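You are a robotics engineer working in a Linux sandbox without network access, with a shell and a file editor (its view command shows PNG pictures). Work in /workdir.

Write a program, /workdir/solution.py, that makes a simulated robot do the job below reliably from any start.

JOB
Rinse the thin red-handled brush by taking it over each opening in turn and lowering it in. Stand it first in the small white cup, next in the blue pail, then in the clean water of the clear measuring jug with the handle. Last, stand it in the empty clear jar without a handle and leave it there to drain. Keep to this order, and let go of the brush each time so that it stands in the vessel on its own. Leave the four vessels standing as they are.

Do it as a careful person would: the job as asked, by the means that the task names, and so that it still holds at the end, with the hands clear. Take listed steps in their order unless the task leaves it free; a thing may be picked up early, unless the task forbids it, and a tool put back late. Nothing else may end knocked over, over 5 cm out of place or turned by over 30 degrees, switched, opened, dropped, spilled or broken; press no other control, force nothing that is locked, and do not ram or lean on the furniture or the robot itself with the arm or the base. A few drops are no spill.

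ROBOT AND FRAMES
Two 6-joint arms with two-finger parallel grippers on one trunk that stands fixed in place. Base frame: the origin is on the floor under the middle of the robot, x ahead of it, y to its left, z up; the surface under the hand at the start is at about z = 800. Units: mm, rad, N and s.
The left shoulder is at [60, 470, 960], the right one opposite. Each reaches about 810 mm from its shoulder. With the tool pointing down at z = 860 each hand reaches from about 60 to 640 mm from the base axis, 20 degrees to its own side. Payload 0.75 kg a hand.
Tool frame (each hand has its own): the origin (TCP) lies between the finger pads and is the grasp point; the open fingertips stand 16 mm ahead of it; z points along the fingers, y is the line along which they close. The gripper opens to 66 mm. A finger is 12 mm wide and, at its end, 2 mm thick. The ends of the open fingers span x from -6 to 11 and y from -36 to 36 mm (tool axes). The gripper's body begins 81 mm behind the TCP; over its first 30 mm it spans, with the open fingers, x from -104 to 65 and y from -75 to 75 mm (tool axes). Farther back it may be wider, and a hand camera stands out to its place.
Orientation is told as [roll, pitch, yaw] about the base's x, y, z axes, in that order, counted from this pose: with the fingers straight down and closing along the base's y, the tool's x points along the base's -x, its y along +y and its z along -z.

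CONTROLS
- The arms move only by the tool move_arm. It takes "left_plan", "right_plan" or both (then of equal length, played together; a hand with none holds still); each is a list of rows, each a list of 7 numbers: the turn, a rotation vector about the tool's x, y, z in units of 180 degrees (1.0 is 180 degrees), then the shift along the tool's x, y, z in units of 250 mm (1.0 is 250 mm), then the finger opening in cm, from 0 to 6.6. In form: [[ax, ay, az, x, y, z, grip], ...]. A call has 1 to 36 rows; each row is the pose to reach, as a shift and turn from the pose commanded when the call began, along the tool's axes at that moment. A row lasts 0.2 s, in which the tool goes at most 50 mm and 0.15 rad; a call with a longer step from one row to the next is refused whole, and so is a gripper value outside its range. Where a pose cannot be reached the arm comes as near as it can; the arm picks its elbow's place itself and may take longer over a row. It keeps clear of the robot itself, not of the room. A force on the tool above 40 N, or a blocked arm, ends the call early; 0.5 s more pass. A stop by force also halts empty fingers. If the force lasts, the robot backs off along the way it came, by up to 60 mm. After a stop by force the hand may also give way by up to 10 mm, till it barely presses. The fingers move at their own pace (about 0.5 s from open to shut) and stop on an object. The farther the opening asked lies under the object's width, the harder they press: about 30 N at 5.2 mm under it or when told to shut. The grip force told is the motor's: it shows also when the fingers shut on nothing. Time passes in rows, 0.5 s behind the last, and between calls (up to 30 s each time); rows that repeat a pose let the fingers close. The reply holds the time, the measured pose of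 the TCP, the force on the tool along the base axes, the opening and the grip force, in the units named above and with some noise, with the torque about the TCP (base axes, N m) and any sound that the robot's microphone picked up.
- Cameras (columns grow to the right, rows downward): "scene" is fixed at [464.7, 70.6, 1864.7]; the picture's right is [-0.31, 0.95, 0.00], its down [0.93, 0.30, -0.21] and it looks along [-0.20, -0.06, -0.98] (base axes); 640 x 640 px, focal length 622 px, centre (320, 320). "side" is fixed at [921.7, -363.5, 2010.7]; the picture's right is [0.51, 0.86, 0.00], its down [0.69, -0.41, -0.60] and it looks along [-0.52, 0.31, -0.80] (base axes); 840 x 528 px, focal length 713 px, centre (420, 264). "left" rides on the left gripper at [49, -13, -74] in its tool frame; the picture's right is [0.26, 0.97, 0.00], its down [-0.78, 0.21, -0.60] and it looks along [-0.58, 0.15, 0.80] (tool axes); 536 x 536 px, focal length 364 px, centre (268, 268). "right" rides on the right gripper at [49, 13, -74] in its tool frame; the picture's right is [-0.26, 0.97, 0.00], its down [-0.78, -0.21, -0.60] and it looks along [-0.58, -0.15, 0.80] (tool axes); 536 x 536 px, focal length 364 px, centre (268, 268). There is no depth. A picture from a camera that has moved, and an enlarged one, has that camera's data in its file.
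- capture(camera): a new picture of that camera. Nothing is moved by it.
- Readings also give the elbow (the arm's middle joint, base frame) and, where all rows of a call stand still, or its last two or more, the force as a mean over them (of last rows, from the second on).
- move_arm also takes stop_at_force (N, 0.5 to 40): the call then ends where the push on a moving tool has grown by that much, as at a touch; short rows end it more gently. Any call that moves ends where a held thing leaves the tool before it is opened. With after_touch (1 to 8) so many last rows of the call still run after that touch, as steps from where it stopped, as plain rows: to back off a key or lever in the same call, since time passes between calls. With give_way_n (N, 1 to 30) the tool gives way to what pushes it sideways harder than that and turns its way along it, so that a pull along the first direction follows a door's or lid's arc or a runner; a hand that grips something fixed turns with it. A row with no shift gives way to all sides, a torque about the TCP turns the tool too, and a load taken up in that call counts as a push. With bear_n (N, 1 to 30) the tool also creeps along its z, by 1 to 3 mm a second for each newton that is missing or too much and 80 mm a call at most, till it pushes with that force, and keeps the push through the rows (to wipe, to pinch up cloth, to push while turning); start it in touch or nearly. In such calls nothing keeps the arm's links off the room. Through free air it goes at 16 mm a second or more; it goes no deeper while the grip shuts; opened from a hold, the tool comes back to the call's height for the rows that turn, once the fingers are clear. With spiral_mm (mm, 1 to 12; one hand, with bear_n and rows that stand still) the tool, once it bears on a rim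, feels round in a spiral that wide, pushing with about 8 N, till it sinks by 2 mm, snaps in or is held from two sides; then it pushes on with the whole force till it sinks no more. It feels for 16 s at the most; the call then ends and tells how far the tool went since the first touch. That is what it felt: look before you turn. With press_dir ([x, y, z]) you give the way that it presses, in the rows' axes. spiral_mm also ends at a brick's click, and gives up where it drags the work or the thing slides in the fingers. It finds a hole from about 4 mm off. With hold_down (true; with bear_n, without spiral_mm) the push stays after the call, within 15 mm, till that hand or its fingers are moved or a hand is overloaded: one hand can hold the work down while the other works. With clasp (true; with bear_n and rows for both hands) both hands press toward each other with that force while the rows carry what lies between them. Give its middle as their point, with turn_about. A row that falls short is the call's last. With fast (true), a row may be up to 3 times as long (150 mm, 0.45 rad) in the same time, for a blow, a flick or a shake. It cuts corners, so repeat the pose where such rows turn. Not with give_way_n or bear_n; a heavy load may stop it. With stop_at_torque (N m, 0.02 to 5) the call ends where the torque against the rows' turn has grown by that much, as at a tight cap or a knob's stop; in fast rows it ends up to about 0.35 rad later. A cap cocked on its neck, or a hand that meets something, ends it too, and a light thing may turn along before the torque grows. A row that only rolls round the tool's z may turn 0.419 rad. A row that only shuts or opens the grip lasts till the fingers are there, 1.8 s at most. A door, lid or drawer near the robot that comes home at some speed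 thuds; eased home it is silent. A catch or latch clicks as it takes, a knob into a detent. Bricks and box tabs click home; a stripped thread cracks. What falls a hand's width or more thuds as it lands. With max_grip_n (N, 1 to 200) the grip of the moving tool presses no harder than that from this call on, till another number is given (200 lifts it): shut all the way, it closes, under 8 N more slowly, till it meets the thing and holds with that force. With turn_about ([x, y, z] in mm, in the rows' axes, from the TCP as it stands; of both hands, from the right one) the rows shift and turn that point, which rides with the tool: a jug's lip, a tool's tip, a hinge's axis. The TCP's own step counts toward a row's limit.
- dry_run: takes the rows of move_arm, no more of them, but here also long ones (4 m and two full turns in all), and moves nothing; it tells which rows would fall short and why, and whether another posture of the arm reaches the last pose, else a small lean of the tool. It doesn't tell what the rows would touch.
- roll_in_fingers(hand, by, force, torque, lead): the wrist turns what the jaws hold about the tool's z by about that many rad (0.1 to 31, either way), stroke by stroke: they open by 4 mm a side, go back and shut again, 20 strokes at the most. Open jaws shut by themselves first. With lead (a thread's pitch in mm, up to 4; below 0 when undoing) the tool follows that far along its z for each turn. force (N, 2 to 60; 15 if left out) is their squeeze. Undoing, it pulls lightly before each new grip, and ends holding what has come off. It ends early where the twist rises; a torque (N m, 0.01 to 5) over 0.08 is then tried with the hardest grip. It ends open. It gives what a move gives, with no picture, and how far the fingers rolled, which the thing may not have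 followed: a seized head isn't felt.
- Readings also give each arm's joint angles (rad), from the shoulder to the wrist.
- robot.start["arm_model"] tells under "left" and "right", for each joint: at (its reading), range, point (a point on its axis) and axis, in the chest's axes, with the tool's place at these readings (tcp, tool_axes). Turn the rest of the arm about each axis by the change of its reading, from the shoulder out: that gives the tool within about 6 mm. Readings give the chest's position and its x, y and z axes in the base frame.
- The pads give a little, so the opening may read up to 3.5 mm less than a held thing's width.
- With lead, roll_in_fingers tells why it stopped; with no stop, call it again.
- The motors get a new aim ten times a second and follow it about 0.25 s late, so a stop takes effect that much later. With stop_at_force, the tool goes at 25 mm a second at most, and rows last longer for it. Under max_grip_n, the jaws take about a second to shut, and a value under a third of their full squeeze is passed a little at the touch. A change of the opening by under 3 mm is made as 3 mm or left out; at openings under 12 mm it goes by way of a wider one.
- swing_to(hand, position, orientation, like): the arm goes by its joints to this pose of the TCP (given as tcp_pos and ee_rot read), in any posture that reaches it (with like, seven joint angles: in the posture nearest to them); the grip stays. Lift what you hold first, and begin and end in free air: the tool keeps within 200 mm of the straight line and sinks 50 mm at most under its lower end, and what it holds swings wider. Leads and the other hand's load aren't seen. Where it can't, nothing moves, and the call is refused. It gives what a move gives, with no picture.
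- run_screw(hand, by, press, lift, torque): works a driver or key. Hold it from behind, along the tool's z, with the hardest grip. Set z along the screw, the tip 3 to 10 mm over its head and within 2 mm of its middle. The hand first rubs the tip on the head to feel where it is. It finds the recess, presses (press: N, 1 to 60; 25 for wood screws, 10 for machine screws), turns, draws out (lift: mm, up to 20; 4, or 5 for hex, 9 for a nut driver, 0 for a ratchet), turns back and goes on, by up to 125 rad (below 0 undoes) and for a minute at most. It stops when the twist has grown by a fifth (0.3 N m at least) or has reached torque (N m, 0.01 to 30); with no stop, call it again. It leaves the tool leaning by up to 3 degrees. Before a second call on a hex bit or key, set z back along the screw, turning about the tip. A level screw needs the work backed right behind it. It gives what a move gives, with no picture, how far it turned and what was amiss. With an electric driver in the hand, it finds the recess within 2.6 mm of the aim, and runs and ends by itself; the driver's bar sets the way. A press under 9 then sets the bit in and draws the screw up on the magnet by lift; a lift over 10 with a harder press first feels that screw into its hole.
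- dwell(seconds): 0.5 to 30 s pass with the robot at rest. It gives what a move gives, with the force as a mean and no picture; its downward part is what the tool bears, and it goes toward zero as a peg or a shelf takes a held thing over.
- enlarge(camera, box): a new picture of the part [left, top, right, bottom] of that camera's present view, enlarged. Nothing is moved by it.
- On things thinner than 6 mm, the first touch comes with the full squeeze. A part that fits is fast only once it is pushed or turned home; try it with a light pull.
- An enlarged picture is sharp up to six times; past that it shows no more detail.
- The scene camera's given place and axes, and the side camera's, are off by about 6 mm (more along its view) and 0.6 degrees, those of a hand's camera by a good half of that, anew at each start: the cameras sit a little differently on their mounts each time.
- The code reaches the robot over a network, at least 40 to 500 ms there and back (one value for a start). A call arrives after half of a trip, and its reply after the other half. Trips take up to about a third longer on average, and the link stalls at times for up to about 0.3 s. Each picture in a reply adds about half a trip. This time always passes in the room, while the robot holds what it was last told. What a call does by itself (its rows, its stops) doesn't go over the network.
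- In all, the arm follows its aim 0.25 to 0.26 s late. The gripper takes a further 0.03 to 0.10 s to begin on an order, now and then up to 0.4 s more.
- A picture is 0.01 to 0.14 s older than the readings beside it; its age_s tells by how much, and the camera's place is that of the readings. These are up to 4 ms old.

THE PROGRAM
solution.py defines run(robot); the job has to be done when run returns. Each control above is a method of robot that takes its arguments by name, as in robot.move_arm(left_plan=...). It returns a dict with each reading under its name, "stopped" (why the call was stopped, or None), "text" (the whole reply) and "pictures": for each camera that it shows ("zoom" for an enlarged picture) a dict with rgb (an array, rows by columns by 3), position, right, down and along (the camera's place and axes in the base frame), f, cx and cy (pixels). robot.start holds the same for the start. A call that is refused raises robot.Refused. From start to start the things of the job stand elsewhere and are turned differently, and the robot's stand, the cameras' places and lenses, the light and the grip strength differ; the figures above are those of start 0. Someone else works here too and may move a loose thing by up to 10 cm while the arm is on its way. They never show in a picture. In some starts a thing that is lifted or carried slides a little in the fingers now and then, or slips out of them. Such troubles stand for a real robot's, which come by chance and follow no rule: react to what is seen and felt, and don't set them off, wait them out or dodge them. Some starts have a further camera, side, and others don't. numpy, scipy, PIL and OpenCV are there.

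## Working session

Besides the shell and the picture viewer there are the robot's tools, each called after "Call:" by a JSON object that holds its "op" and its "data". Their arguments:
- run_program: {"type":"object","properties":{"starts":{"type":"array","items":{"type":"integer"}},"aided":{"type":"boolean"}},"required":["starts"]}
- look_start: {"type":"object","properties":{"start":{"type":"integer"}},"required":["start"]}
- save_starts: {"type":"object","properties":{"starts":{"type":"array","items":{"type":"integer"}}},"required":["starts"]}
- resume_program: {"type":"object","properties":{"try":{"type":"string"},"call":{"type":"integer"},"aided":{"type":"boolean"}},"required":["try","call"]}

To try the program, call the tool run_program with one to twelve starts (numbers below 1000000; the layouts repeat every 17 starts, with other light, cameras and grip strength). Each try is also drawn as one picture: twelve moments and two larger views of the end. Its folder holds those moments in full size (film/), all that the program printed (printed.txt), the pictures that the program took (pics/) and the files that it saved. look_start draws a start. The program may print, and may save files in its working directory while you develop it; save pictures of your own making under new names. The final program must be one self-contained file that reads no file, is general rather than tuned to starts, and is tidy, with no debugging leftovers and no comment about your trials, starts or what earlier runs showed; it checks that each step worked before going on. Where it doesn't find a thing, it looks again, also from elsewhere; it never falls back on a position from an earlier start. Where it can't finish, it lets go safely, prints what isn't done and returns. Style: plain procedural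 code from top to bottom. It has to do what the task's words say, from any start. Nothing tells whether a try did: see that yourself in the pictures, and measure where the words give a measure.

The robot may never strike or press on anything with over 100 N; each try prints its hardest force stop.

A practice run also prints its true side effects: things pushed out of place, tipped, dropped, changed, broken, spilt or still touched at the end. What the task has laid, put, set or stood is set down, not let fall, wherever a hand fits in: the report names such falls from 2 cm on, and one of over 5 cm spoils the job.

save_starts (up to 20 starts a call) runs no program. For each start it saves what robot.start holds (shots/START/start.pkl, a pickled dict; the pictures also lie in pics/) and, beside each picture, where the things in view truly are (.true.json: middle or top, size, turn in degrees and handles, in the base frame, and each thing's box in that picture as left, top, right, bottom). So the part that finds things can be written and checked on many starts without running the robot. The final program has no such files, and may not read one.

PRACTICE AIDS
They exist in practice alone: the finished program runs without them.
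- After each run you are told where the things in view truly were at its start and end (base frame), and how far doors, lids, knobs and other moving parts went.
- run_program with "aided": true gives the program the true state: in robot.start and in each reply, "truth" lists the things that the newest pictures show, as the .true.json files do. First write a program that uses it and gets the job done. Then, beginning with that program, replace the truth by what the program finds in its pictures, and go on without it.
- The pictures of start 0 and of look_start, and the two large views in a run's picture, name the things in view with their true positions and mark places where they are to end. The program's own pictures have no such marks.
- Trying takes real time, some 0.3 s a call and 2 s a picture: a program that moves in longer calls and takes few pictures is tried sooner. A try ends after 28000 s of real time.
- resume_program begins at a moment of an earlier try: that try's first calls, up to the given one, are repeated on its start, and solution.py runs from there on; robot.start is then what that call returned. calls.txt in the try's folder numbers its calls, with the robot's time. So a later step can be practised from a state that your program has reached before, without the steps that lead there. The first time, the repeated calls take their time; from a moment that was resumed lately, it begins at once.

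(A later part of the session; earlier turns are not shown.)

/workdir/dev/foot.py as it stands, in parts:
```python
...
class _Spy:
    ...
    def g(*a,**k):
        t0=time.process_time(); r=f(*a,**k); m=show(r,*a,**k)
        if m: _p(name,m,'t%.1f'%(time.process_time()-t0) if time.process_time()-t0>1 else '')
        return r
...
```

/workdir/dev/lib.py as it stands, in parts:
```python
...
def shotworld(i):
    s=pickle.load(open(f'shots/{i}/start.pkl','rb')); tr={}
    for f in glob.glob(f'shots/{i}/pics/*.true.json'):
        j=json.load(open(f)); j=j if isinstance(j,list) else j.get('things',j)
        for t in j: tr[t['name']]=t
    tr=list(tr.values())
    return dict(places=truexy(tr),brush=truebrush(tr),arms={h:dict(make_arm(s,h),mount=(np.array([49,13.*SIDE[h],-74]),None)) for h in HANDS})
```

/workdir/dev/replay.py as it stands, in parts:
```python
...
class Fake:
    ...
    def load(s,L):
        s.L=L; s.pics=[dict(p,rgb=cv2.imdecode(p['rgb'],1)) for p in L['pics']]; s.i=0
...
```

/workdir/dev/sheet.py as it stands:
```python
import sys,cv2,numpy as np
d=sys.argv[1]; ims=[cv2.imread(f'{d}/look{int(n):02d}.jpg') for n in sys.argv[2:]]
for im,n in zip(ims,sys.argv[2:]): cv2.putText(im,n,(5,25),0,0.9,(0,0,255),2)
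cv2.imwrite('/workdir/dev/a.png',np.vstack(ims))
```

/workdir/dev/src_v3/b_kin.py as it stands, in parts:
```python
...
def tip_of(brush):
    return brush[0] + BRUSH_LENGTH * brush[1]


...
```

View /workdir/dev/a.png

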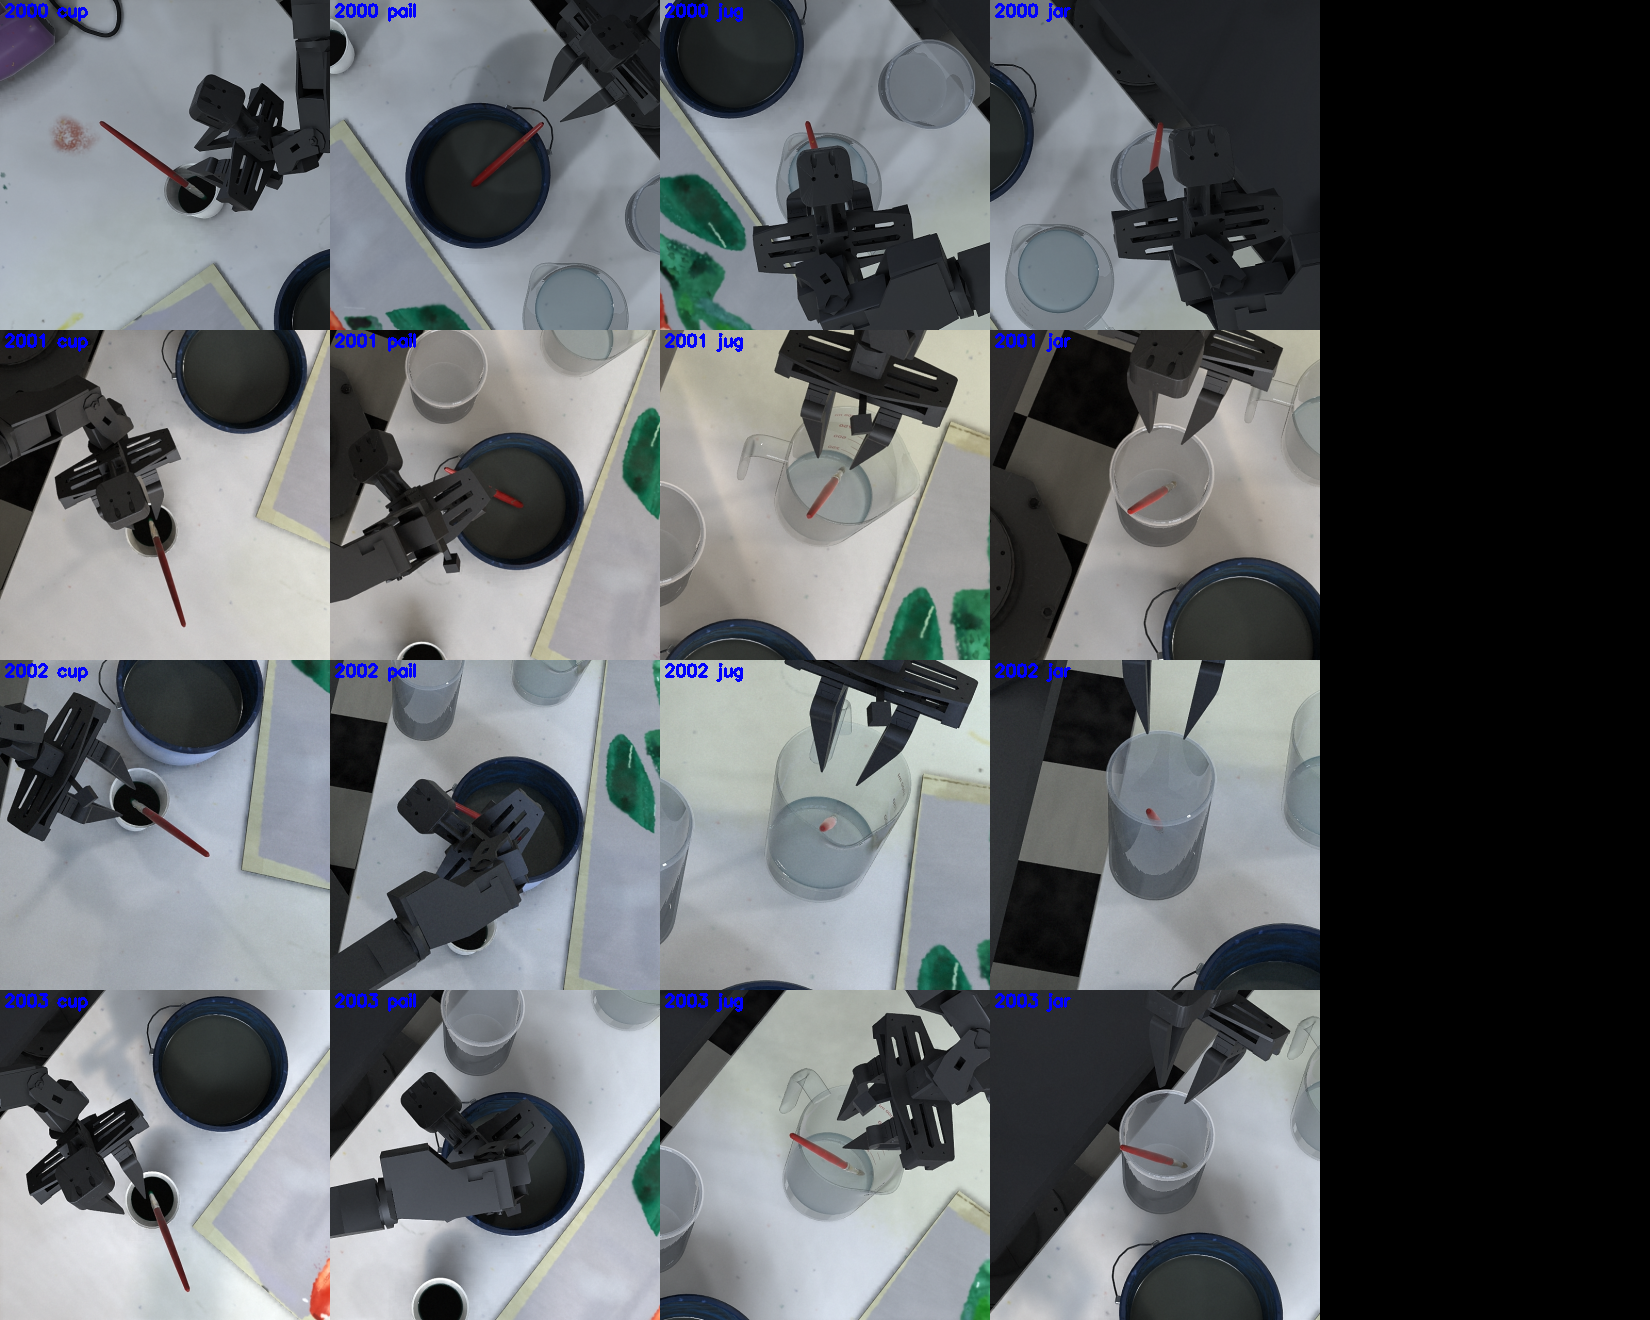

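```bash
cd /workdir; cat > dev/scan.py <<'E'
import sys,re,os
for d in sys.argv[1:]:
    if not os.path.exists(d+'/log.txt'): continue
    t=open(d+'/log.txt').read().replace('\n            ',' | ')
    prev=None; out=[]
    for l in t.split('\n'):
        if 'LOOK' in l:
            mv=[(n,max(abs(float(v)) for v in g.split())) for n,g in re.findall(r'MOVED (\w+) \[(.*?)\]',l)]
            ts=[max(abs(float(v)) for v in g.split()) for g in re.findall(r'tipshift \[(.*?)\]',l)]
            n=re.search(r'LOOK (\d+) (\w+)',l)
            if n and n.group(1)!='1' and (n.group(2)!='True' or any(m>8 for _,m in mv) or max(ts+[0])>10):
                out.append('L%s %s %s %s'%(n.group(1),n.group(2),[m for m in mv if m[1]>8],ts))
    print(d,out)
E
python dev/scan.py runs/007* runs/008* runs/009* runs/010* runs/011*
```

```text
runs/008_start0 ['L8 False [] []', 'L22 False [] []', 'L29 False [] []']
runs/009_start1 []
runs/009_start2 ['L8 False [] []', 'L14 False [] [12.6]', 'L15 False [] [19.0]', 'L20 False [] []', 'L21 False [] []', 'L42 False [] []']
runs/009_start3 ['L8 False [] []', 'L15 False [] []', 'L29 False [] []']
runs/009_start4 ['L8 False [] []', 'L29 False [] []']
runs/009_start5 ['L8 False [] []', 'L15 False [] []', 'L22 False [] []', 'L29 False [] []']
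runs/009_start6 ['L12 False [] []', 'L19 False [] []', 'L26 False [] []', 'L33 False [] []']
runs/009_start7 ['L8 False [] []', 'L15 False [] []', 'L19 False [] [0.0]', 'L20 False [] [0.0]', 'L21 False [] [0.0]', 'L22 False [] [0.0]', 'L23 False [] [0.0]', 'L24 False [] []', 'L31 False [] []', 'L38 False [] []']
runs/009_start8 ['L8 False [] []', 'L29 False [] []']
runs/010_start1012 []
runs/010_start1013 ['L9 True [] [11.0]', 'L10 False [] [12.4]', 'L11 False [] [10.3]', 'L21 False [] [19.1]']
runs/010_start1014 []
runs/010_start1015 ['L5 False [] [11.2]', 'L15 False [] [7.1]']
runs/010_start1016 ['L6 False [] [1.0]', 'L7 False [] [0.0]', 'L8 False [] [0.0]', 'L9 False [] [3.5]', 'L10 False [] [1.4]', 'L11 False [] [0.0]', 'L13 False [] [0.0]', "L15 False [('cup', 15.2)] [0.0]", "L16 False [('cup', 15.1)] [0.2]", "L17 False [('cup', 25.7)] [0.0]", "L18 False [('cup', 25.9)] [0.0]", 'L19 False [] [0.0]', 'L20 False [] [0.0]', 'L21 False [] [0.0]', 'L22 False [] [0.0]', 'L23 False [] [0.0]', 'L24 False [] [0.0]', 'L25 False [] [0.0]', 'L26 False [] [0.0]', 'L27 False [] [0.0]', 'L29 False [] [0.0]', 'L30 False [] [0.0]', 'L31 False [] [0.0]', 'L32 False [] [0.0]', 'L33 False [] [0.0]', 'L34 False [] [0.0]', 'L35 False [] []', 'L40 False [] [0.0]', 'L41 False [] [0.0]', 'L42 False [] [0.0]', 'L43 False [] [0.0]', 'L44 False [] [0.0]', 'L45 False [] [0.0]', 'L46 False [] [29.9]', "L48 False [('cup', 14.9)] [8.2]", "L50 True [('cup', 9.8)] [0.5]", "L51 False [('cup', 15.8)] [19.5]", "L53 True [('cup', 9.6)] [3.6]", 'L61 False [] []', "L65 False [('cup', 20.1)] []", "L69 False [('cup', 49.4)] []", 'L74 False [] [18.0]', "L82 False [('pail', 32.1)] []", "L86 False [('pail', 35.1)] []"]
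runs/010_start1017 ['L33 False [] []']
runs/010_start1018 ['L22 False [] [19.4]']
runs/010_start1019 ['L30 False [] [2.0]']
runs/010_start1020 ['L22 False [] [1.7]']
runs/010_start1021 []
runs/010_start1022 ['L11 False [] []', 'L14 False [] []']
runs/010_start1026 []
runs/011_start2000 []
runs/011_start2001 ['L26 False [] []']
runs/011_start2002 []
runs/011_start2003 ['L14 True [] [10.4]', 'L17 True [] [10.7]']
runs/011_start2004 []
runs/011_start2005 ['L29 False [] []']
runs/011_start2006 []
runs/011_start2007 []
runs/011_start2008 []
runs/011_start2009 []
runs/011_start2010 []
runs/011_start2011 []
```

```bash
cd /workdir; python dev/brief.py runs/011_start20{04,10,11,05} | cut -c1-250
```

```text
##### runs/011_start2004
 8 14.6 survey True t11.7
 8 14.6 plan_pick cup: right station 112 angle -68 roll 0 t2.1
 34 84.2 feel_down ends [-0.5 1.3 -0.6] 
 41 91.8 plan_stance cup: [345. 6. 0.] 
 65 139.2 transfer =========== cup True t36.0
 65 139.2 plan_pick pail: right station 75 angle 55 roll 195 
 88 192.0 slide_to True err [-2. -2.9 -5.3] 0.6 deg F [-0. -1. -10.] 
 93 196.1 plan_stance pail: [165. 6. 150.] 
100 215.8 slide_to True err [0.2 -1.4 -5.4] 0.6 deg F [-20. -22. -11.] 
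117 243.7 transfer =========== pail True t27.8
117 243.7 plan_pick jug: left station 10 angle 35 roll 0 
127 276.9 travel left True q [-1.3 0.7 1.7 1.9 1.2 -2.4] err [1.2 -0.7 -6.6] margin -4 
132 284.9 slide_to True err [0.1 -3.9 5.1] 0.6 deg F [-7. 14. 5.] 
148 308.9 plan_stance jug: [135. 6. 120.] 
171 355.7 transfer =========== jug True t26.7
171 355.7 plan_pick jar: left station 10 angle -15 roll 0 t1.2
196 408.5 plan_stance jar: [105. 18. 315.] 
220 453.0 transfer =========== jar True t24.3
227 466.1 survey True t2.3
##### runs/011_start2010
 8 13.1 survey True t11.5
 8 13.1 plan_pick cup: right station 92 angle 68 roll 180 t1.9
 32 72.2 feel_down ends [1.2 -1.1 0.3] 
 39 79.3 plan_stance cup: [330. 6. 195.] 
 63 119.9 transfer =========== cup True t35.3
 63 119.9 plan_pick pail: right station 55 angle 75 roll 180 t1.0
 89 166.7 plan_stance pail: [105. 18. 150.] 
113 209.0 transfer =========== pail True t33.2
113 209.0 plan_pick jug: left station 75 angle 35 roll 180 
127 244.7 slide_to True err [-1.6 -0.1 -6.3] 0.9 deg F [-21. 22. -3.] 
142 265.6 plan_stance jug: [120. 18. 165.] 
165 307.4 transfer =========== jug True t32.2
165 307.4 plan_pick jar: left station 20 angle 55 roll 150 t1.5
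190 349.4 plan_stance jar: [345. 18. 180.] 
214 390.0 transfer =========== jar True t26.9
222 403.7 survey True t1.9
##### runs/011_start2011
 8 14.9 survey True t12.5
 8 14.9 plan_pick cup: right station 92 angle 68 roll 180 t2.5
 32 82.8 feel_down ends [2.2 -0.7 0.9] 
 39 90.4 plan_stance cup: [315. 6. 195.] 
 63 139.4 transfer =========== cup True t37.2
 63 139.4 plan_pick pail: right station 55 angle 55 roll 180 t1.5
 87 193.3 plan_stance pail: [150. 32. 135.] 
 94 213.2 slide_to True err [-1.7 0.7 -6.5] 1.1 deg F [13. 23. 7.] 
116 252.4 transfer =========== pail True t37.7
116 252.4 plan_pick jug: left station 75 angle -55 roll 30 
139 303.1 slide_to True err [-2.4 2.1 -6. ] 1.0 deg F [-5. 6. -9.] 
140 307.8 slide_to True err [-1.1 2.4 -7.8] 1.2 deg F [21. -18. 7.] 
144 309.2 plan_stance jug: [240. 6. 0.] 
167 357.1 transfer =========== jug True t27.8
167 357.1 plan_pick jar: left station 10 angle -35 roll 15 t1.5
191 403.5 plan_stance jar: [210. 18. 30.] 
215 448.5 transfer =========== jar True t23.8
223 464.9 survey True t2.0
##### runs/011_start2005
 8 14.4 survey True t12.3
 8 14.4 plan_pick cup: right station 90 angle -55 roll 0 t2.0
 31 76.0 slide_to True err [2.3 0.9 5.3] 0.9 deg F [7. -1. 12.] 
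 32 77.9 feel_down ends [1.2 0.5 -0.4] 
 39 85.6 plan_stance cup: [180. 6. 315.] 
 63 133.3 transfer =========== cup True t34.1
 63 133.3 plan_pick pail: left station 55 angle 35 roll 255 t3.0
 84 188.7 slide_to True err [1.1 0.6 -9.8] 0.7 deg F [-0. 0. -9.] 
 89 193.8 plan_stance pail: [105. 18. 180.] 
113 244.1 transfer =========== pail True t32.4
113 244.1 plan_pick jug: left station 75 angle 35 roll 180 
141 302.1 plan_stance jug: [120. 18. 180.] 
164 349.4 transfer =========== jug True t34.5
164 349.4 plan_pick jar: left station 20 angle 15 roll 120 t1.6
183 391.5 set_fingers left True 0.0 F [-4. 0. 3.] 
185 395.3 transfer =========== jar False t11.6
193 406.8 LOOK 29 False brush [48, 35, 25] others [-30, 91] strain 5 vis [966 917 857] seen jug,pail,jar,cup MOVED jug [-2. -5.4] | tip [492.8 308.8 802.3] lean 34 in jug
193 406.8 survey True t1.9
193 406.8 plan_pick jar: left station 20 angle 15 roll 135 
219 455.9 plan_stance jar: [120. 18. 0.] 
244 504.1 transfer =========== jar True t21.0
251 517.9 survey True t2.3
```

```bash
cd /workdir; ls shots | head -50; ls runs/010_start1012/pics | head -12; cat dev/lib.py | head -60; python - <<'E'
import pickle
D=pickle.load(open('/workdir/runs/010_start1012/look01.pkl','rb'))
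print(D['truth'].keys())
for t in D['truth'].values(): print(t)
E
```

```text
0
1
10
11
12
13
14
15
16
2
3
4
5
6
7
8
9
000_left.json
000_left.png
000_right.json
000_right.png
000_scene.json
000_scene.png
000_side.json
000_side.png
002_right.json
002_right.png
005_left.json
005_left.png
import pickle, time, sys, glob
for f in ('a_head','b_kin','d_see','c_plan','e_job'): exec(compile(open(f'/workdir/src/{f}.py').read(), f, 'exec'))
np.set_printoptions(precision=2,suppress=True,linewidth=220)
NM={'mixing cup':'cup','water pail':'pail','measuring jug':'jug','clear water jar':'jar'}
def truexy(truth):
    o={}
    for t in truth:
        if t['name'] in NM:
            c=np.array(t['centre'][:2]); a=np.radians(t['yaw'])
            if NM[t['name']]=='jug':
                d=np.array(t['handles'][0][:2])-c; c=c-15*d/np.linalg.norm(d)
            if NM[t['name']]=='pail': c=c+2*np.array([np.sin(a),-np.cos(a)])
            o[NM[t['name']]]=c
    return o
def truebrush(truth):
    for t in truth:
        if t['name']=='red round brush':
            a=np.radians(t['yaw']); c=np.array(t['centre']); h=t['foot_top_z'][1]-t['foot_top_z'][0]
            tl=np.arcsin(np.clip(h/210.24,0,1))-0.048 if h>22 else 0.
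            ax=np.array([np.cos(a)*np.cos(tl),np.sin(a)*np.cos(tl),-np.sin(tl)])
            return c-105*ax, ax
def draw(rgb,view,places,brush):
    im=np.ascontiguousarray(rgb).copy(); P,T,sh=outlines(view['C'],places,brush)
    for p,s in zip(project(view,P,T)[0],sh):
        if abs(p)<2000: cv2.circle(im,(int((p.real-.5)*16),int((p.imag-.5)*16)),14,(0,255,0) if s[4]>0 else (255,255,0),-1,cv2.LINE_AA,4)
    return im
import json
def shotworld(i):
    s=pickle.load(open(f'shots/{i}/start.pkl','rb')); tr={}
    for f in glob.glob(f'shots/{i}/pics/*.true.json'):
        j=json.load(open(f)); j=j if isinstance(j,list) else j.get('things',j)
        for t in j: tr[t['name']]=t
    tr=list(tr.values())
    return dict(places=truexy(tr),brush=truebrush(tr),arms={h:dict(make_arm(s,h),mount=(np.array([49,13.*SIDE[h],-74]),None)) for h in HANDS})
dict_keys(['red round brush', 'mixing cup', 'water pail', 'measuring jug', 'clear water jar', 'dryer switch', 'hair dryer cord', 'hair dryer', 'hair dryer plug'])
{'name': 'red round brush', 'centre': [350.0, -120.0, 805.0], 'size': [210.0, 10.0, 10.0], 'yaw': 90.0, 'tilt': 1, 'foot_top_z': [798.0, 812.0]}
{'name': 'mixing cup', 'centre': [425.0, -185.0, 836.0], 'size': [71.0, 69.0, 71.0], 'yaw': -128.0, 'tilt': 0, 'foot_top_z': [800.0, 871.0]}
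{'name': 'water pail', 'centre': [468.0, 50.0, 856.0], 'size': [168.0, 172.0, 112.0], 'yaw': 90.0, 'tilt': 0, 'foot_top_z': [800.0, 912.0]}
{'name': 'measuring jug', 'centre': [410.0, 337.0, 872.0], 'size': [173.0, 120.0, 145.0], 'yaw': 146.0, 'tilt': 0, 'foot_top_z': [800.0, 945.0], 'handles': [[343.0, 382.0, 880.0]]}
{'name': 'clear water jar', 'centre': [314.0, 171.0, 885.0], 'size': [98.0, 96.0, 170.0], 'yaw': 173.0, 'tilt': 0, 'foot_top_z': [800.0, 970.0]}
{'name': 'dryer switch', 'centre': [603.0, -629.0, 855.0], 'moves': 'slides', 'axis': [0.0, 1.0, 0.0], 'now': 0.0, 'shut_open': [0.0, 13.0]}
{'name': 'hair dryer cord', 'centre': [434.0, -675.0, 807.0], 'corners': [[336.0, -531.0, 803.0], [320.0, -838.0, 850.0], [601.0, -756.0, 805.0], [496.0, -503.0, 803.0]], 'top_z': 900.0}
{'name': 'hair dryer', 'centre': [641.0, -620.0, 835.0], 'size': [184.0, 190.0, 71.0], 'yaw': 0.0, 'tilt': 0, 'foot_top_z': [800.0, 871.0], 'handles': [[603.0, -670.0, 835.0]]}
{'name': 'hair dryer plug', 'centre': [320.0, -848.0, 930.0], 'size': [36.0, 40.0, 43.0], 'yaw': 180.0, 'tilt': 90, 'foot_top_z': [910.0, 950.0]}
```

```bash
cd /workdir; cat > dev/cmp0.py <<'E'
exec(open('/workdir/dev/lib.py').read())
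import os,re
for d in sys.argv[1:]:
    if not os.path.exists(d+'/look02.pkl'): continue
    s=int(d.split('start')[1]); w=shotworld(s%17)
    D=pickle.load(open(d+'/look02.pkl','rb'))['world']
    print(d,{n:np.round(D['places'][n]-w['places'][n]).tolist() for n in D['places']}, np.round(D['brush'][0]-w['brush'][0]), np.round(tip_of(D['brush'])-tip_of(w['brush'])))
E
timeout 500 python dev/cmp0.py runs/009* runs/010* runs/011*
```

```text
runs/009_start1 {'pail': [9.0, 3.0], 'jug': [8.0, 2.0], 'cup': [9.0, 2.0], 'jar': [8.0, 3.0]} [ 9.  2. -0.] [ 8.  2. -0.]
runs/009_start2 {'cup': [-6.0, -5.0], 'pail': [-6.0, -4.0], 'jug': [-6.0, -3.0], 'jar': [-6.0, -4.0]} [-6. -5. -0.] [-6. -5. -0.]
runs/009_start3 {'pail': [1.0, 6.0], 'cup': [1.0, 1.0], 'jar': [-0.0, 5.0], 'jug': [-0.0, 9.0]} [ 1.  4. -0.] [ 1.  4. -0.]
runs/009_start4 {'cup': [1.0, 6.0], 'pail': [0.0, 6.0], 'jar': [-1.0, 7.0], 'jug': [-1.0, 9.0]} [ 2.  6. -0.] [ 0.  6. -0.]
runs/009_start5 {'jug': [-2.0, 10.0], 'cup': [-3.0, 8.0], 'pail': [-2.0, 9.0], 'jar': [-2.0, 7.0]} [-2.  8. -0.] [-2.  8. -0.]
runs/009_start6 {'pail': [4.0, -9.0], 'cup': [3.0, -12.0], 'jug': [5.0, -8.0], 'jar': [4.0, -8.0]} [  2. -11.  -0.] [  3. -11.  -0.]
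runs/009_start7 {'jug': [-4.0, 5.0], 'pail': [-4.0, 4.0], 'jar': [-5.0, 5.0], 'cup': [-5.0, 4.0]} [-5.  4. -0.] [-5.  4. -0.]
runs/009_start8 {'pail': [-10.0, 1.0], 'jug': [-8.0, 1.0], 'jar': [-10.0, 2.0], 'cup': [-13.0, 1.0]} [-13.   3.  -0.] [-12.   3.  -0.]
runs/010_start1012 {'cup': [-2.0, -2.0], 'pail': [-2.0, 0.0], 'jug': [-4.0, 4.0], 'jar': [-3.0, 1.0]} [-2. -1. -0.] [-2. -1. -0.]
runs/010_start1013 {'pail': [1.0, -4.0], 'cup': [1.0, -5.0], 'jug': [1.0, -4.0], 'jar': [-0.0, -4.0]} [ 2. -4. -0.] [ 0. -4. -0.]
runs/010_start1014 {'pail': [1.0, -4.0], 'jar': [-0.0, -5.0], 'cup': [1.0, -5.0]} [ 2. -5. -1.] [ 1. -5. -0.]
runs/010_start1015 {'pail': [6.0, 4.0], 'cup': [4.0, 2.0], 'jar': [5.0, 6.0], 'jug': [7.0, 5.0]} [ 5.  3. -0.] [ 6.  3. -0.]
runs/010_start1016 {'cup': [-11.0, 1.0], 'pail': [-12.0, 2.0], 'jar': [-13.0, -1.0], 'jug': [-13.0, 2.0]} [-10.   1.  -0.] [-12.   1.  -0.]
runs/010_start1017 {'pail': [3.0, 4.0], 'jug': [3.0, 5.0], 'jar': [2.0, 1.0], 'cup': [3.0, 3.0]} [ 4.  2. -0.] [ 3.  2. -0.]
runs/010_start1018 {'jug': [-1.0, 2.0], 'pail': [-1.0, 0.0], 'cup': [-1.0, -2.0], 'jar': [-3.0, -0.0]} [-0. -2. -0.] [-1. -2. -0.]
runs/010_start1019 {'pail': [4.0, 9.0], 'jug': [5.0, 10.0], 'cup': [3.0, 9.0], 'jar': [4.0, 11.0]} [ 3.  9. -0.] [ 4.  9. -0.]
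runs/010_start1020 {'pail': [3.0, -6.0], 'jug': [3.0, -5.0], 'jar': [0.0, -5.0], 'cup': [3.0, -7.0]} [ 3. -7. -0.] [ 3. -7. -0.]
runs/010_start1021 {'jug': [-8.0, 10.0], 'pail': [-7.0, 8.0], 'jar': [-9.0, 8.0], 'cup': [-5.0, 5.0]} [-6.  6. -0.] [-7.  6. -0.]
runs/010_start1022 {'cup': [0.0, -2.0], 'pail': [-1.0, -1.0], 'jug': [-2.0, -2.0], 'jar': [-2.0, -3.0]} [ 1. -3. -0.] [-0. -3. -0.]
runs/010_start1026 {'pail': [1.0, 1.0], 'cup': [-0.0, -2.0], 'jug': [2.0, 3.0], 'jar': [0.0, 3.0]} [-1. -2. -0.] [ 0. -2. -0.]
runs/011_start2000 {'jug': [3.0, 4.0], 'pail': [2.0, 3.0], 'cup': [1.0, 1.0], 'jar': [2.0, 4.0]} [ 1.  2. -0.] [ 1.  2. -0.]
runs/011_start2001 {'pail': [4.0, -1.0], 'cup': [5.0, -4.0], 'jar': [4.0, -2.0], 'jug': [4.0, 0.0]} [ 5. -3. -0.] [ 5. -3. -0.]
runs/011_start2002 {'cup': [-3.0, 2.0], 'pail': [-2.0, 2.0], 'jug': [-0.0, 3.0], 'jar': [-2.0, 3.0]} [-4.  3. -0.] [-3.  3. -0.]
runs/011_start2003 {'pail': [2.0, -0.0], 'jar': [2.0, -1.0], 'cup': [1.0, -1.0], 'jug': [3.0, -2.0]} [ 1.  0. -0.] [ 2.  0. -0.]
runs/011_start2004 {'pail': [-1.0, 1.0], 'jug': [0.0, 1.0], 'jar': [-1.0, 0.0], 'cup': [-1.0, 0.0]} [-1.  0. -0.] [-0.  0. -0.]
runs/011_start2005 {'jug': [1.0, 0.0], 'pail': [2.0, 0.0], 'jar': [1.0, -0.0], 'cup': [2.0, 0.0]} [ 2. -1. -0.] [ 1. -1. -0.]
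runs/011_start2006 {'jug': [8.0, -1.0], 'pail': [8.0, -1.0], 'cup': [9.0, -1.0], 'jar': [7.0, -3.0]} [10. -1. -0.] [ 9. -1. -0.]
runs/011_start2007 {'pail': [0.0, -4.0], 'cup': [0.0, -7.0], 'jug': [-0.0, -2.0], 'jar': [-1.0, -3.0]} [-1. -5. -0.] [-1. -5. -0.]
runs/011_start2008 {'jug': [-10.0, 8.0], 'pail': [-10.0, 7.0], 'cup': [-11.0, 7.0], 'jar': [-11.0, 6.0]} [-11.   6.  -0.] [-11.   6.  -0.]
runs/011_start2009 {'jug': [-8.0, 7.0], 'pail': [-10.0, 8.0], 'jar': [-9.0, 7.0], 'cup': [-11.0, 9.0]} [-11.   8.  -0.] [-10.   8.  -0.]
runs/011_start2010 {'pail': [7.0, -4.0], 'cup': [7.0, -5.0], 'jar': [6.0, -6.0], 'jug': [5.0, -5.0]} [ 7. -6. -0.] [ 7. -6. -0.]
runs/011_start2011 {'pail': [-7.0, 6.0], 'cup': [-8.0, 6.0], 'jar': [-6.0, 8.0], 'jug': [-5.0, 8.0]} [-9.  8. -0.] [-8.  8. -0.]
```

```bash
cd /workdir; awk '$1>=160 && $1<=222 || /^            /' runs/011_start2005/log.txt | sed -n '/^164/,/^222/p' | cut -c1-230; cat dev/rp.py; cat dev/rs.py
```

```text
164 349.4 LOOK 25 True t4.2 sup [[0, 77, 5, 56], [0, 76, 94, 57], [0, 0, 37, 0]] brush [6, 40, 44] others [90, 89] strain 3 vis [306 651 127] seen jug,pail,jar
            left fix [ 0.7 -0.7 -3.4 -0.5  0.   0.3]
            tip [489.3 315.6 802.7] lean 34 in jug
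164 349.4 transfer =========== jug True t34.5
164 349.4 plan_pick jar: left station 20 angle 15 roll 120 t1.6
165 359.2 travel right True q [-0.1 -0.   1.4  0.5  1.8 -1.5] err [-0.8  0.9  0.7] margin 242 
169 360.6 LOOK 26 True t3.1 sup [[58, 214, 4, 82], [58, 92, 115, 70], [0, 0, 38, 0]] brush [8, 32, 49] others [88, 87] strain 6 vis [699 924 128] seen jug,pail,jar,cup
            right fix [ 0.3 -1.9 -0.7 -0.1 -0.1 -0.1]
            tip [488.7 317.1 802.6] lean 34 in jug
171 370.9 travel left True q [ 0.1 -0.3  2.1 -0.4  1.  -0.8] err [-0.2  1.3  1. ] margin 0 
175 372.3 LOOK 27 True t3.1 sup [[0, 74, 143, 54], [0, 65, 101, 58], [0, 0, 49, 0]] brush [48, 35, 31] others [115, 114] strain 8 vis [559 667 184] seen jug,pail,jar
            left fix [ 0.7 -3.  -5.1 -1.   1.  -0.1]
            tip [489.6 312.4 802.9] lean 35 in jug
176 379.9 slide_to True err [-0.6  1.9  0.1] 0.5 deg F [1. 2. 8.] 
177 381.6 slide_to True err [ 0.4 -0.8 -0.6] 0.2 deg F [0. 2. 6.] 
181 383.1 LOOK 28 True t3.5 sup [[0, 79, 124, 56], [0, 64, 102, 55], [0, 0, 51, 0]] brush [37, 37, 29] others [103, 102] strain 6 vis [549 678 169] seen jug,pail,jar
            left fix [-0.7 -2.1 -4.1 -0.3  0.  -0.4]
            tip [490.8 313.1 802.8] lean 35 in jug
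182 390.2 slide_to True err [-0.1  0.8  0. ] 0.3 deg F [0. 2. 7.] 
183 391.5 set_fingers left True 0.0 F [-4.  0.  3.] 
185 395.3 slide_to True err [-0.9 -0.5  0.3] 0.3 deg F [  2.  -1. -11.] 
185 395.3 transfer =========== jar False t11.6
186 397.4 travel right True q [-0.4  0.   1.3  0.5  2.  -1.7] err [-1.   0.4 -2.3] margin 239 
189 405.5 travel left True q [ 0.4  0.   1.3 -0.6  2.   1.8] err [ 0.3  0.4 -0.7] margin 11 
193 406.8 LOOK 29 False t1.8 sup [[55, 213, 126, 86], [64, 110, 95, 73], [6, 135, 48, 78]] brush [48, 35, 25] others [-30, 91] strain 5 vis [966 917 857] seen jug,pail,jar,cup MOVED jug [-2.  -5.4]
            right fix [ 1.4 -1.1 -0.9 -0.1 -0.3  0.1]
            left fix [-0.2  1.2  1.6  0.3 -0.2 -0.3]
            tip [492.8 308.8 802.3] lean 34 in jug
193 406.8 survey True t1.9
193 406.8 plan_pick jar: left station 20 angle 15 roll 135 
194 413.6 travel right True q [-0.1 -0.   1.4  0.5  1.8 -1.5] err [ 0.5 -1.   0.8] margin 239 
198 415.0 LOOK 30 True t1.8 sup [[55, 213, 125, 84], [51, 103, 118, 74], [5, 129, 45, 77]] brush [47, 35, 28] others [109, 88] strain 2 vis [966 944 856] seen jug,pail,jar,cup
            right fix [ 0.1 -0.6  0.1  0.2  0.2  0.1]
            tip [492.1 309.2 802.1] lean 33 in jug
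201 428.3 travel left True q [-0.3 -0.4  2.1 -0.   0.9 -2. ] err [-0.2 -0.5  0.1] margin 1 
205 429.7 LOOK 31 True t2.4 sup [[0, 80, 126, 52], [0, 60, 82, 51], [0, 0, 68, 0]] brush [45, 32, 35] others [109, 72] strain 8 vis [571 670 210] seen jug,pail,jar
            left fix [-0.1 -2.7 -4.8 -0.5  0.3  0.3]
            tip [493.1 308.7 802.6] lean 34 in jug
206 436.2 slide_to True err [-0.4 -0.3 -0.2] 0.2 deg F [0. 0. 8.] 
210 437.6 LOOK 32 True t3.1 sup [[0, 88, 121, 57], [0, 55, 88, 55], [0, 0, 70, 0]] brush [38, 34, 35] others [107, 73] strain 4 vis [571 666 185] seen jug,pail,jar
            left fix [ 0.4 -0.  -1.   0.1  0.   0. ]
            tip [493.3 309.4 803.3] lean 33 in jug
211 444.4 slide_to True err [-0.2 -0.1  0.4] 0.2 deg F [1. 1. 8.] 
212 445.8 set_fingers left True 6.2 F [-2.  2.  4.] 
213 448.1 slide_to True err [ 0.2 -0.7 -0.2] 0.5 deg F [  2.   0. -11.] 
215 454.6 slide_to True err [-0.8 -0.7  1.5] 0.2 deg F [  2.  -2. -10.] 
219 455.9 LOOK 33 True t2.0 sup [[0, 65, 145, 78], [0, 14, 97, 22], [0, 0, 88, 0]] brush [40, 47, 40] others [126] strain 5 vis [608 332 213] seen jug,jar
            left fix [ 2.9 -1.6 -2.2  0.   0.2 -0.8] held [ -2.7   0.1 -12.9] 15 tipshift [ 0.  -0.6 -0.8] w 6.2
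            tip [468.  348.4 987. ] lean 34 in None
219 455.9 plan_stance jar: [120.  18.   0.] 
221 466.9 travel left True q [-0.9 -0.1  1.3 -0.1  1.3  0.2] err [-1.2 -1.1 -0.6] margin 16 
            left fix [-0.3  0.2 -6.1  0.3  0.2 -0.4] held [ -6.3   0.8 -12.2] 16 tipshift [-2.3  2.4  0.4] w 6.2
            tip [ 366.    82.4 1003.7] lean 18 in None
            left fix [-0.6 -1.  -1.5  0.7  0.4 -0.1] held [ -4.2   0.8 -10.9] 16 tipshift [ 2.8 -0.3  1.1] w 6.2
            tip [371.   49.8 823.3] lean 18 in None
            left fix [ 0.  -0.2 -0.1  0.   0.2 -0.1] held [ -3.5   0.8 -11.3] 15 tipshift [-0.2 -0.9 -0.1] w 6.2
            tip [377.7  43.9 802.9] lean 20 in jar
            left fix [ 0.6  0.7  0.8  0.   0.  -0.2]
            tip [378.4  42.5 803. ] lean 25 in jar
            right fix [ 0.7 -1.6 -0.9 -0.1 -0.4  0.1]
            left fix [ 0.3  0.3  3.1  0.6 -0.1 -0. ]
            tip [376.5  42.2 802.7] lean 25 in jar
# python dev/rp.py tag dir  -> one replay, pickled
import sys
tag,d=sys.argv[1:3]; sys.argv=sys.argv[:1]
exec(open('/workdir/dev/replay.py').read())
os.makedirs(f'dev/R/{tag}',exist_ok=True)
pickle.dump(replay(d,18 if "1016" in d else 46),open(f'dev/R/{tag}/{d.split("/")[-1]}.pkl','wb'))
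import sys
tag=sys.argv[1]; quiet=len(sys.argv)>2; sys.argv=sys.argv[:1]
exec(open('/workdir/dev/replay.py').read())
R=sum([pickle.load(open(f,'rb')) for f in sorted(glob.glob(f'dev/R/{tag}/*.pkl'))],[])
E=np.array([r['err'] for r in R if 'err' in r]); m=np.maximum(np.linalg.norm(E[:,:3],axis=1),np.linalg.norm(E[:,3:],axis=1))
print(len(R),'notfound',sum(not r['found'] for r in R),'notok',sum(not r['ok'] for r in R),'rms',np.sqrt((E**2).mean(0)),'mean',E.mean(0),'pct',np.percentile(m,[50,75,90,97,99,100]),'t %.1f'%np.mean([r['t'] for r in R]))
V=np.array([(r['sup'][i,:4].sum(),r['vis'][i],r['doubt'][i],np.linalg.norm(r['fix'][i,:3]),np.linalg.norm(r['fix'][i,3:])) for r in R for i in (1,2) if r['n']>1])
k=V[:,1]>60; print('share pct',np.percentile(V[k,0]/V[k,1],[0,1,3,10,25,50,90]),'n',k.sum(),'of',len(k))
k=(V[:,0]>40)&(V[:,2]>.02); print('fix',k.sum(),np.percentile(V[k,3],[50,90,99,100]),np.percentile(V[k,4],[50,90,99,100]))
for r in R if not quiet else ():
    if not r['found'] or ('err' in r and np.abs(r['err']).max()>7) or (not r['ok'] and r['n']>1): print(' '.join(line(r).split()))
```

```bash
cd /workdir; python dev/sheet.py runs/011_start2005 27 28 29 32; ls runs/011_start2005/film; sed -n 176,190p runs/011_start2005/calls.txt
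```

```text
00_0s.png
01_41s.png
02_71s.png
03_96s.png
04_126s.png
05_166s.png
06_216s.png
07_257s.png
08_327s.png
09_404s.png
10_465s.png
11_520s.png
176 379.9 s move_arm
177 381.6 s move_arm
178 383.1 s dwell
179 383.4 s enlarge
180 384.3 s enlarge
181 385.1 s capture
182 390.2 s move_arm
183 391.5 s move_arm
184 392.9 s move_arm
185 395.3 s move_arm
186 397.4 s move_arm
187 398.8 s move_arm
188 404.2 s move_arm
189 405.5 s move_arm
190 406.8 s dwell
```

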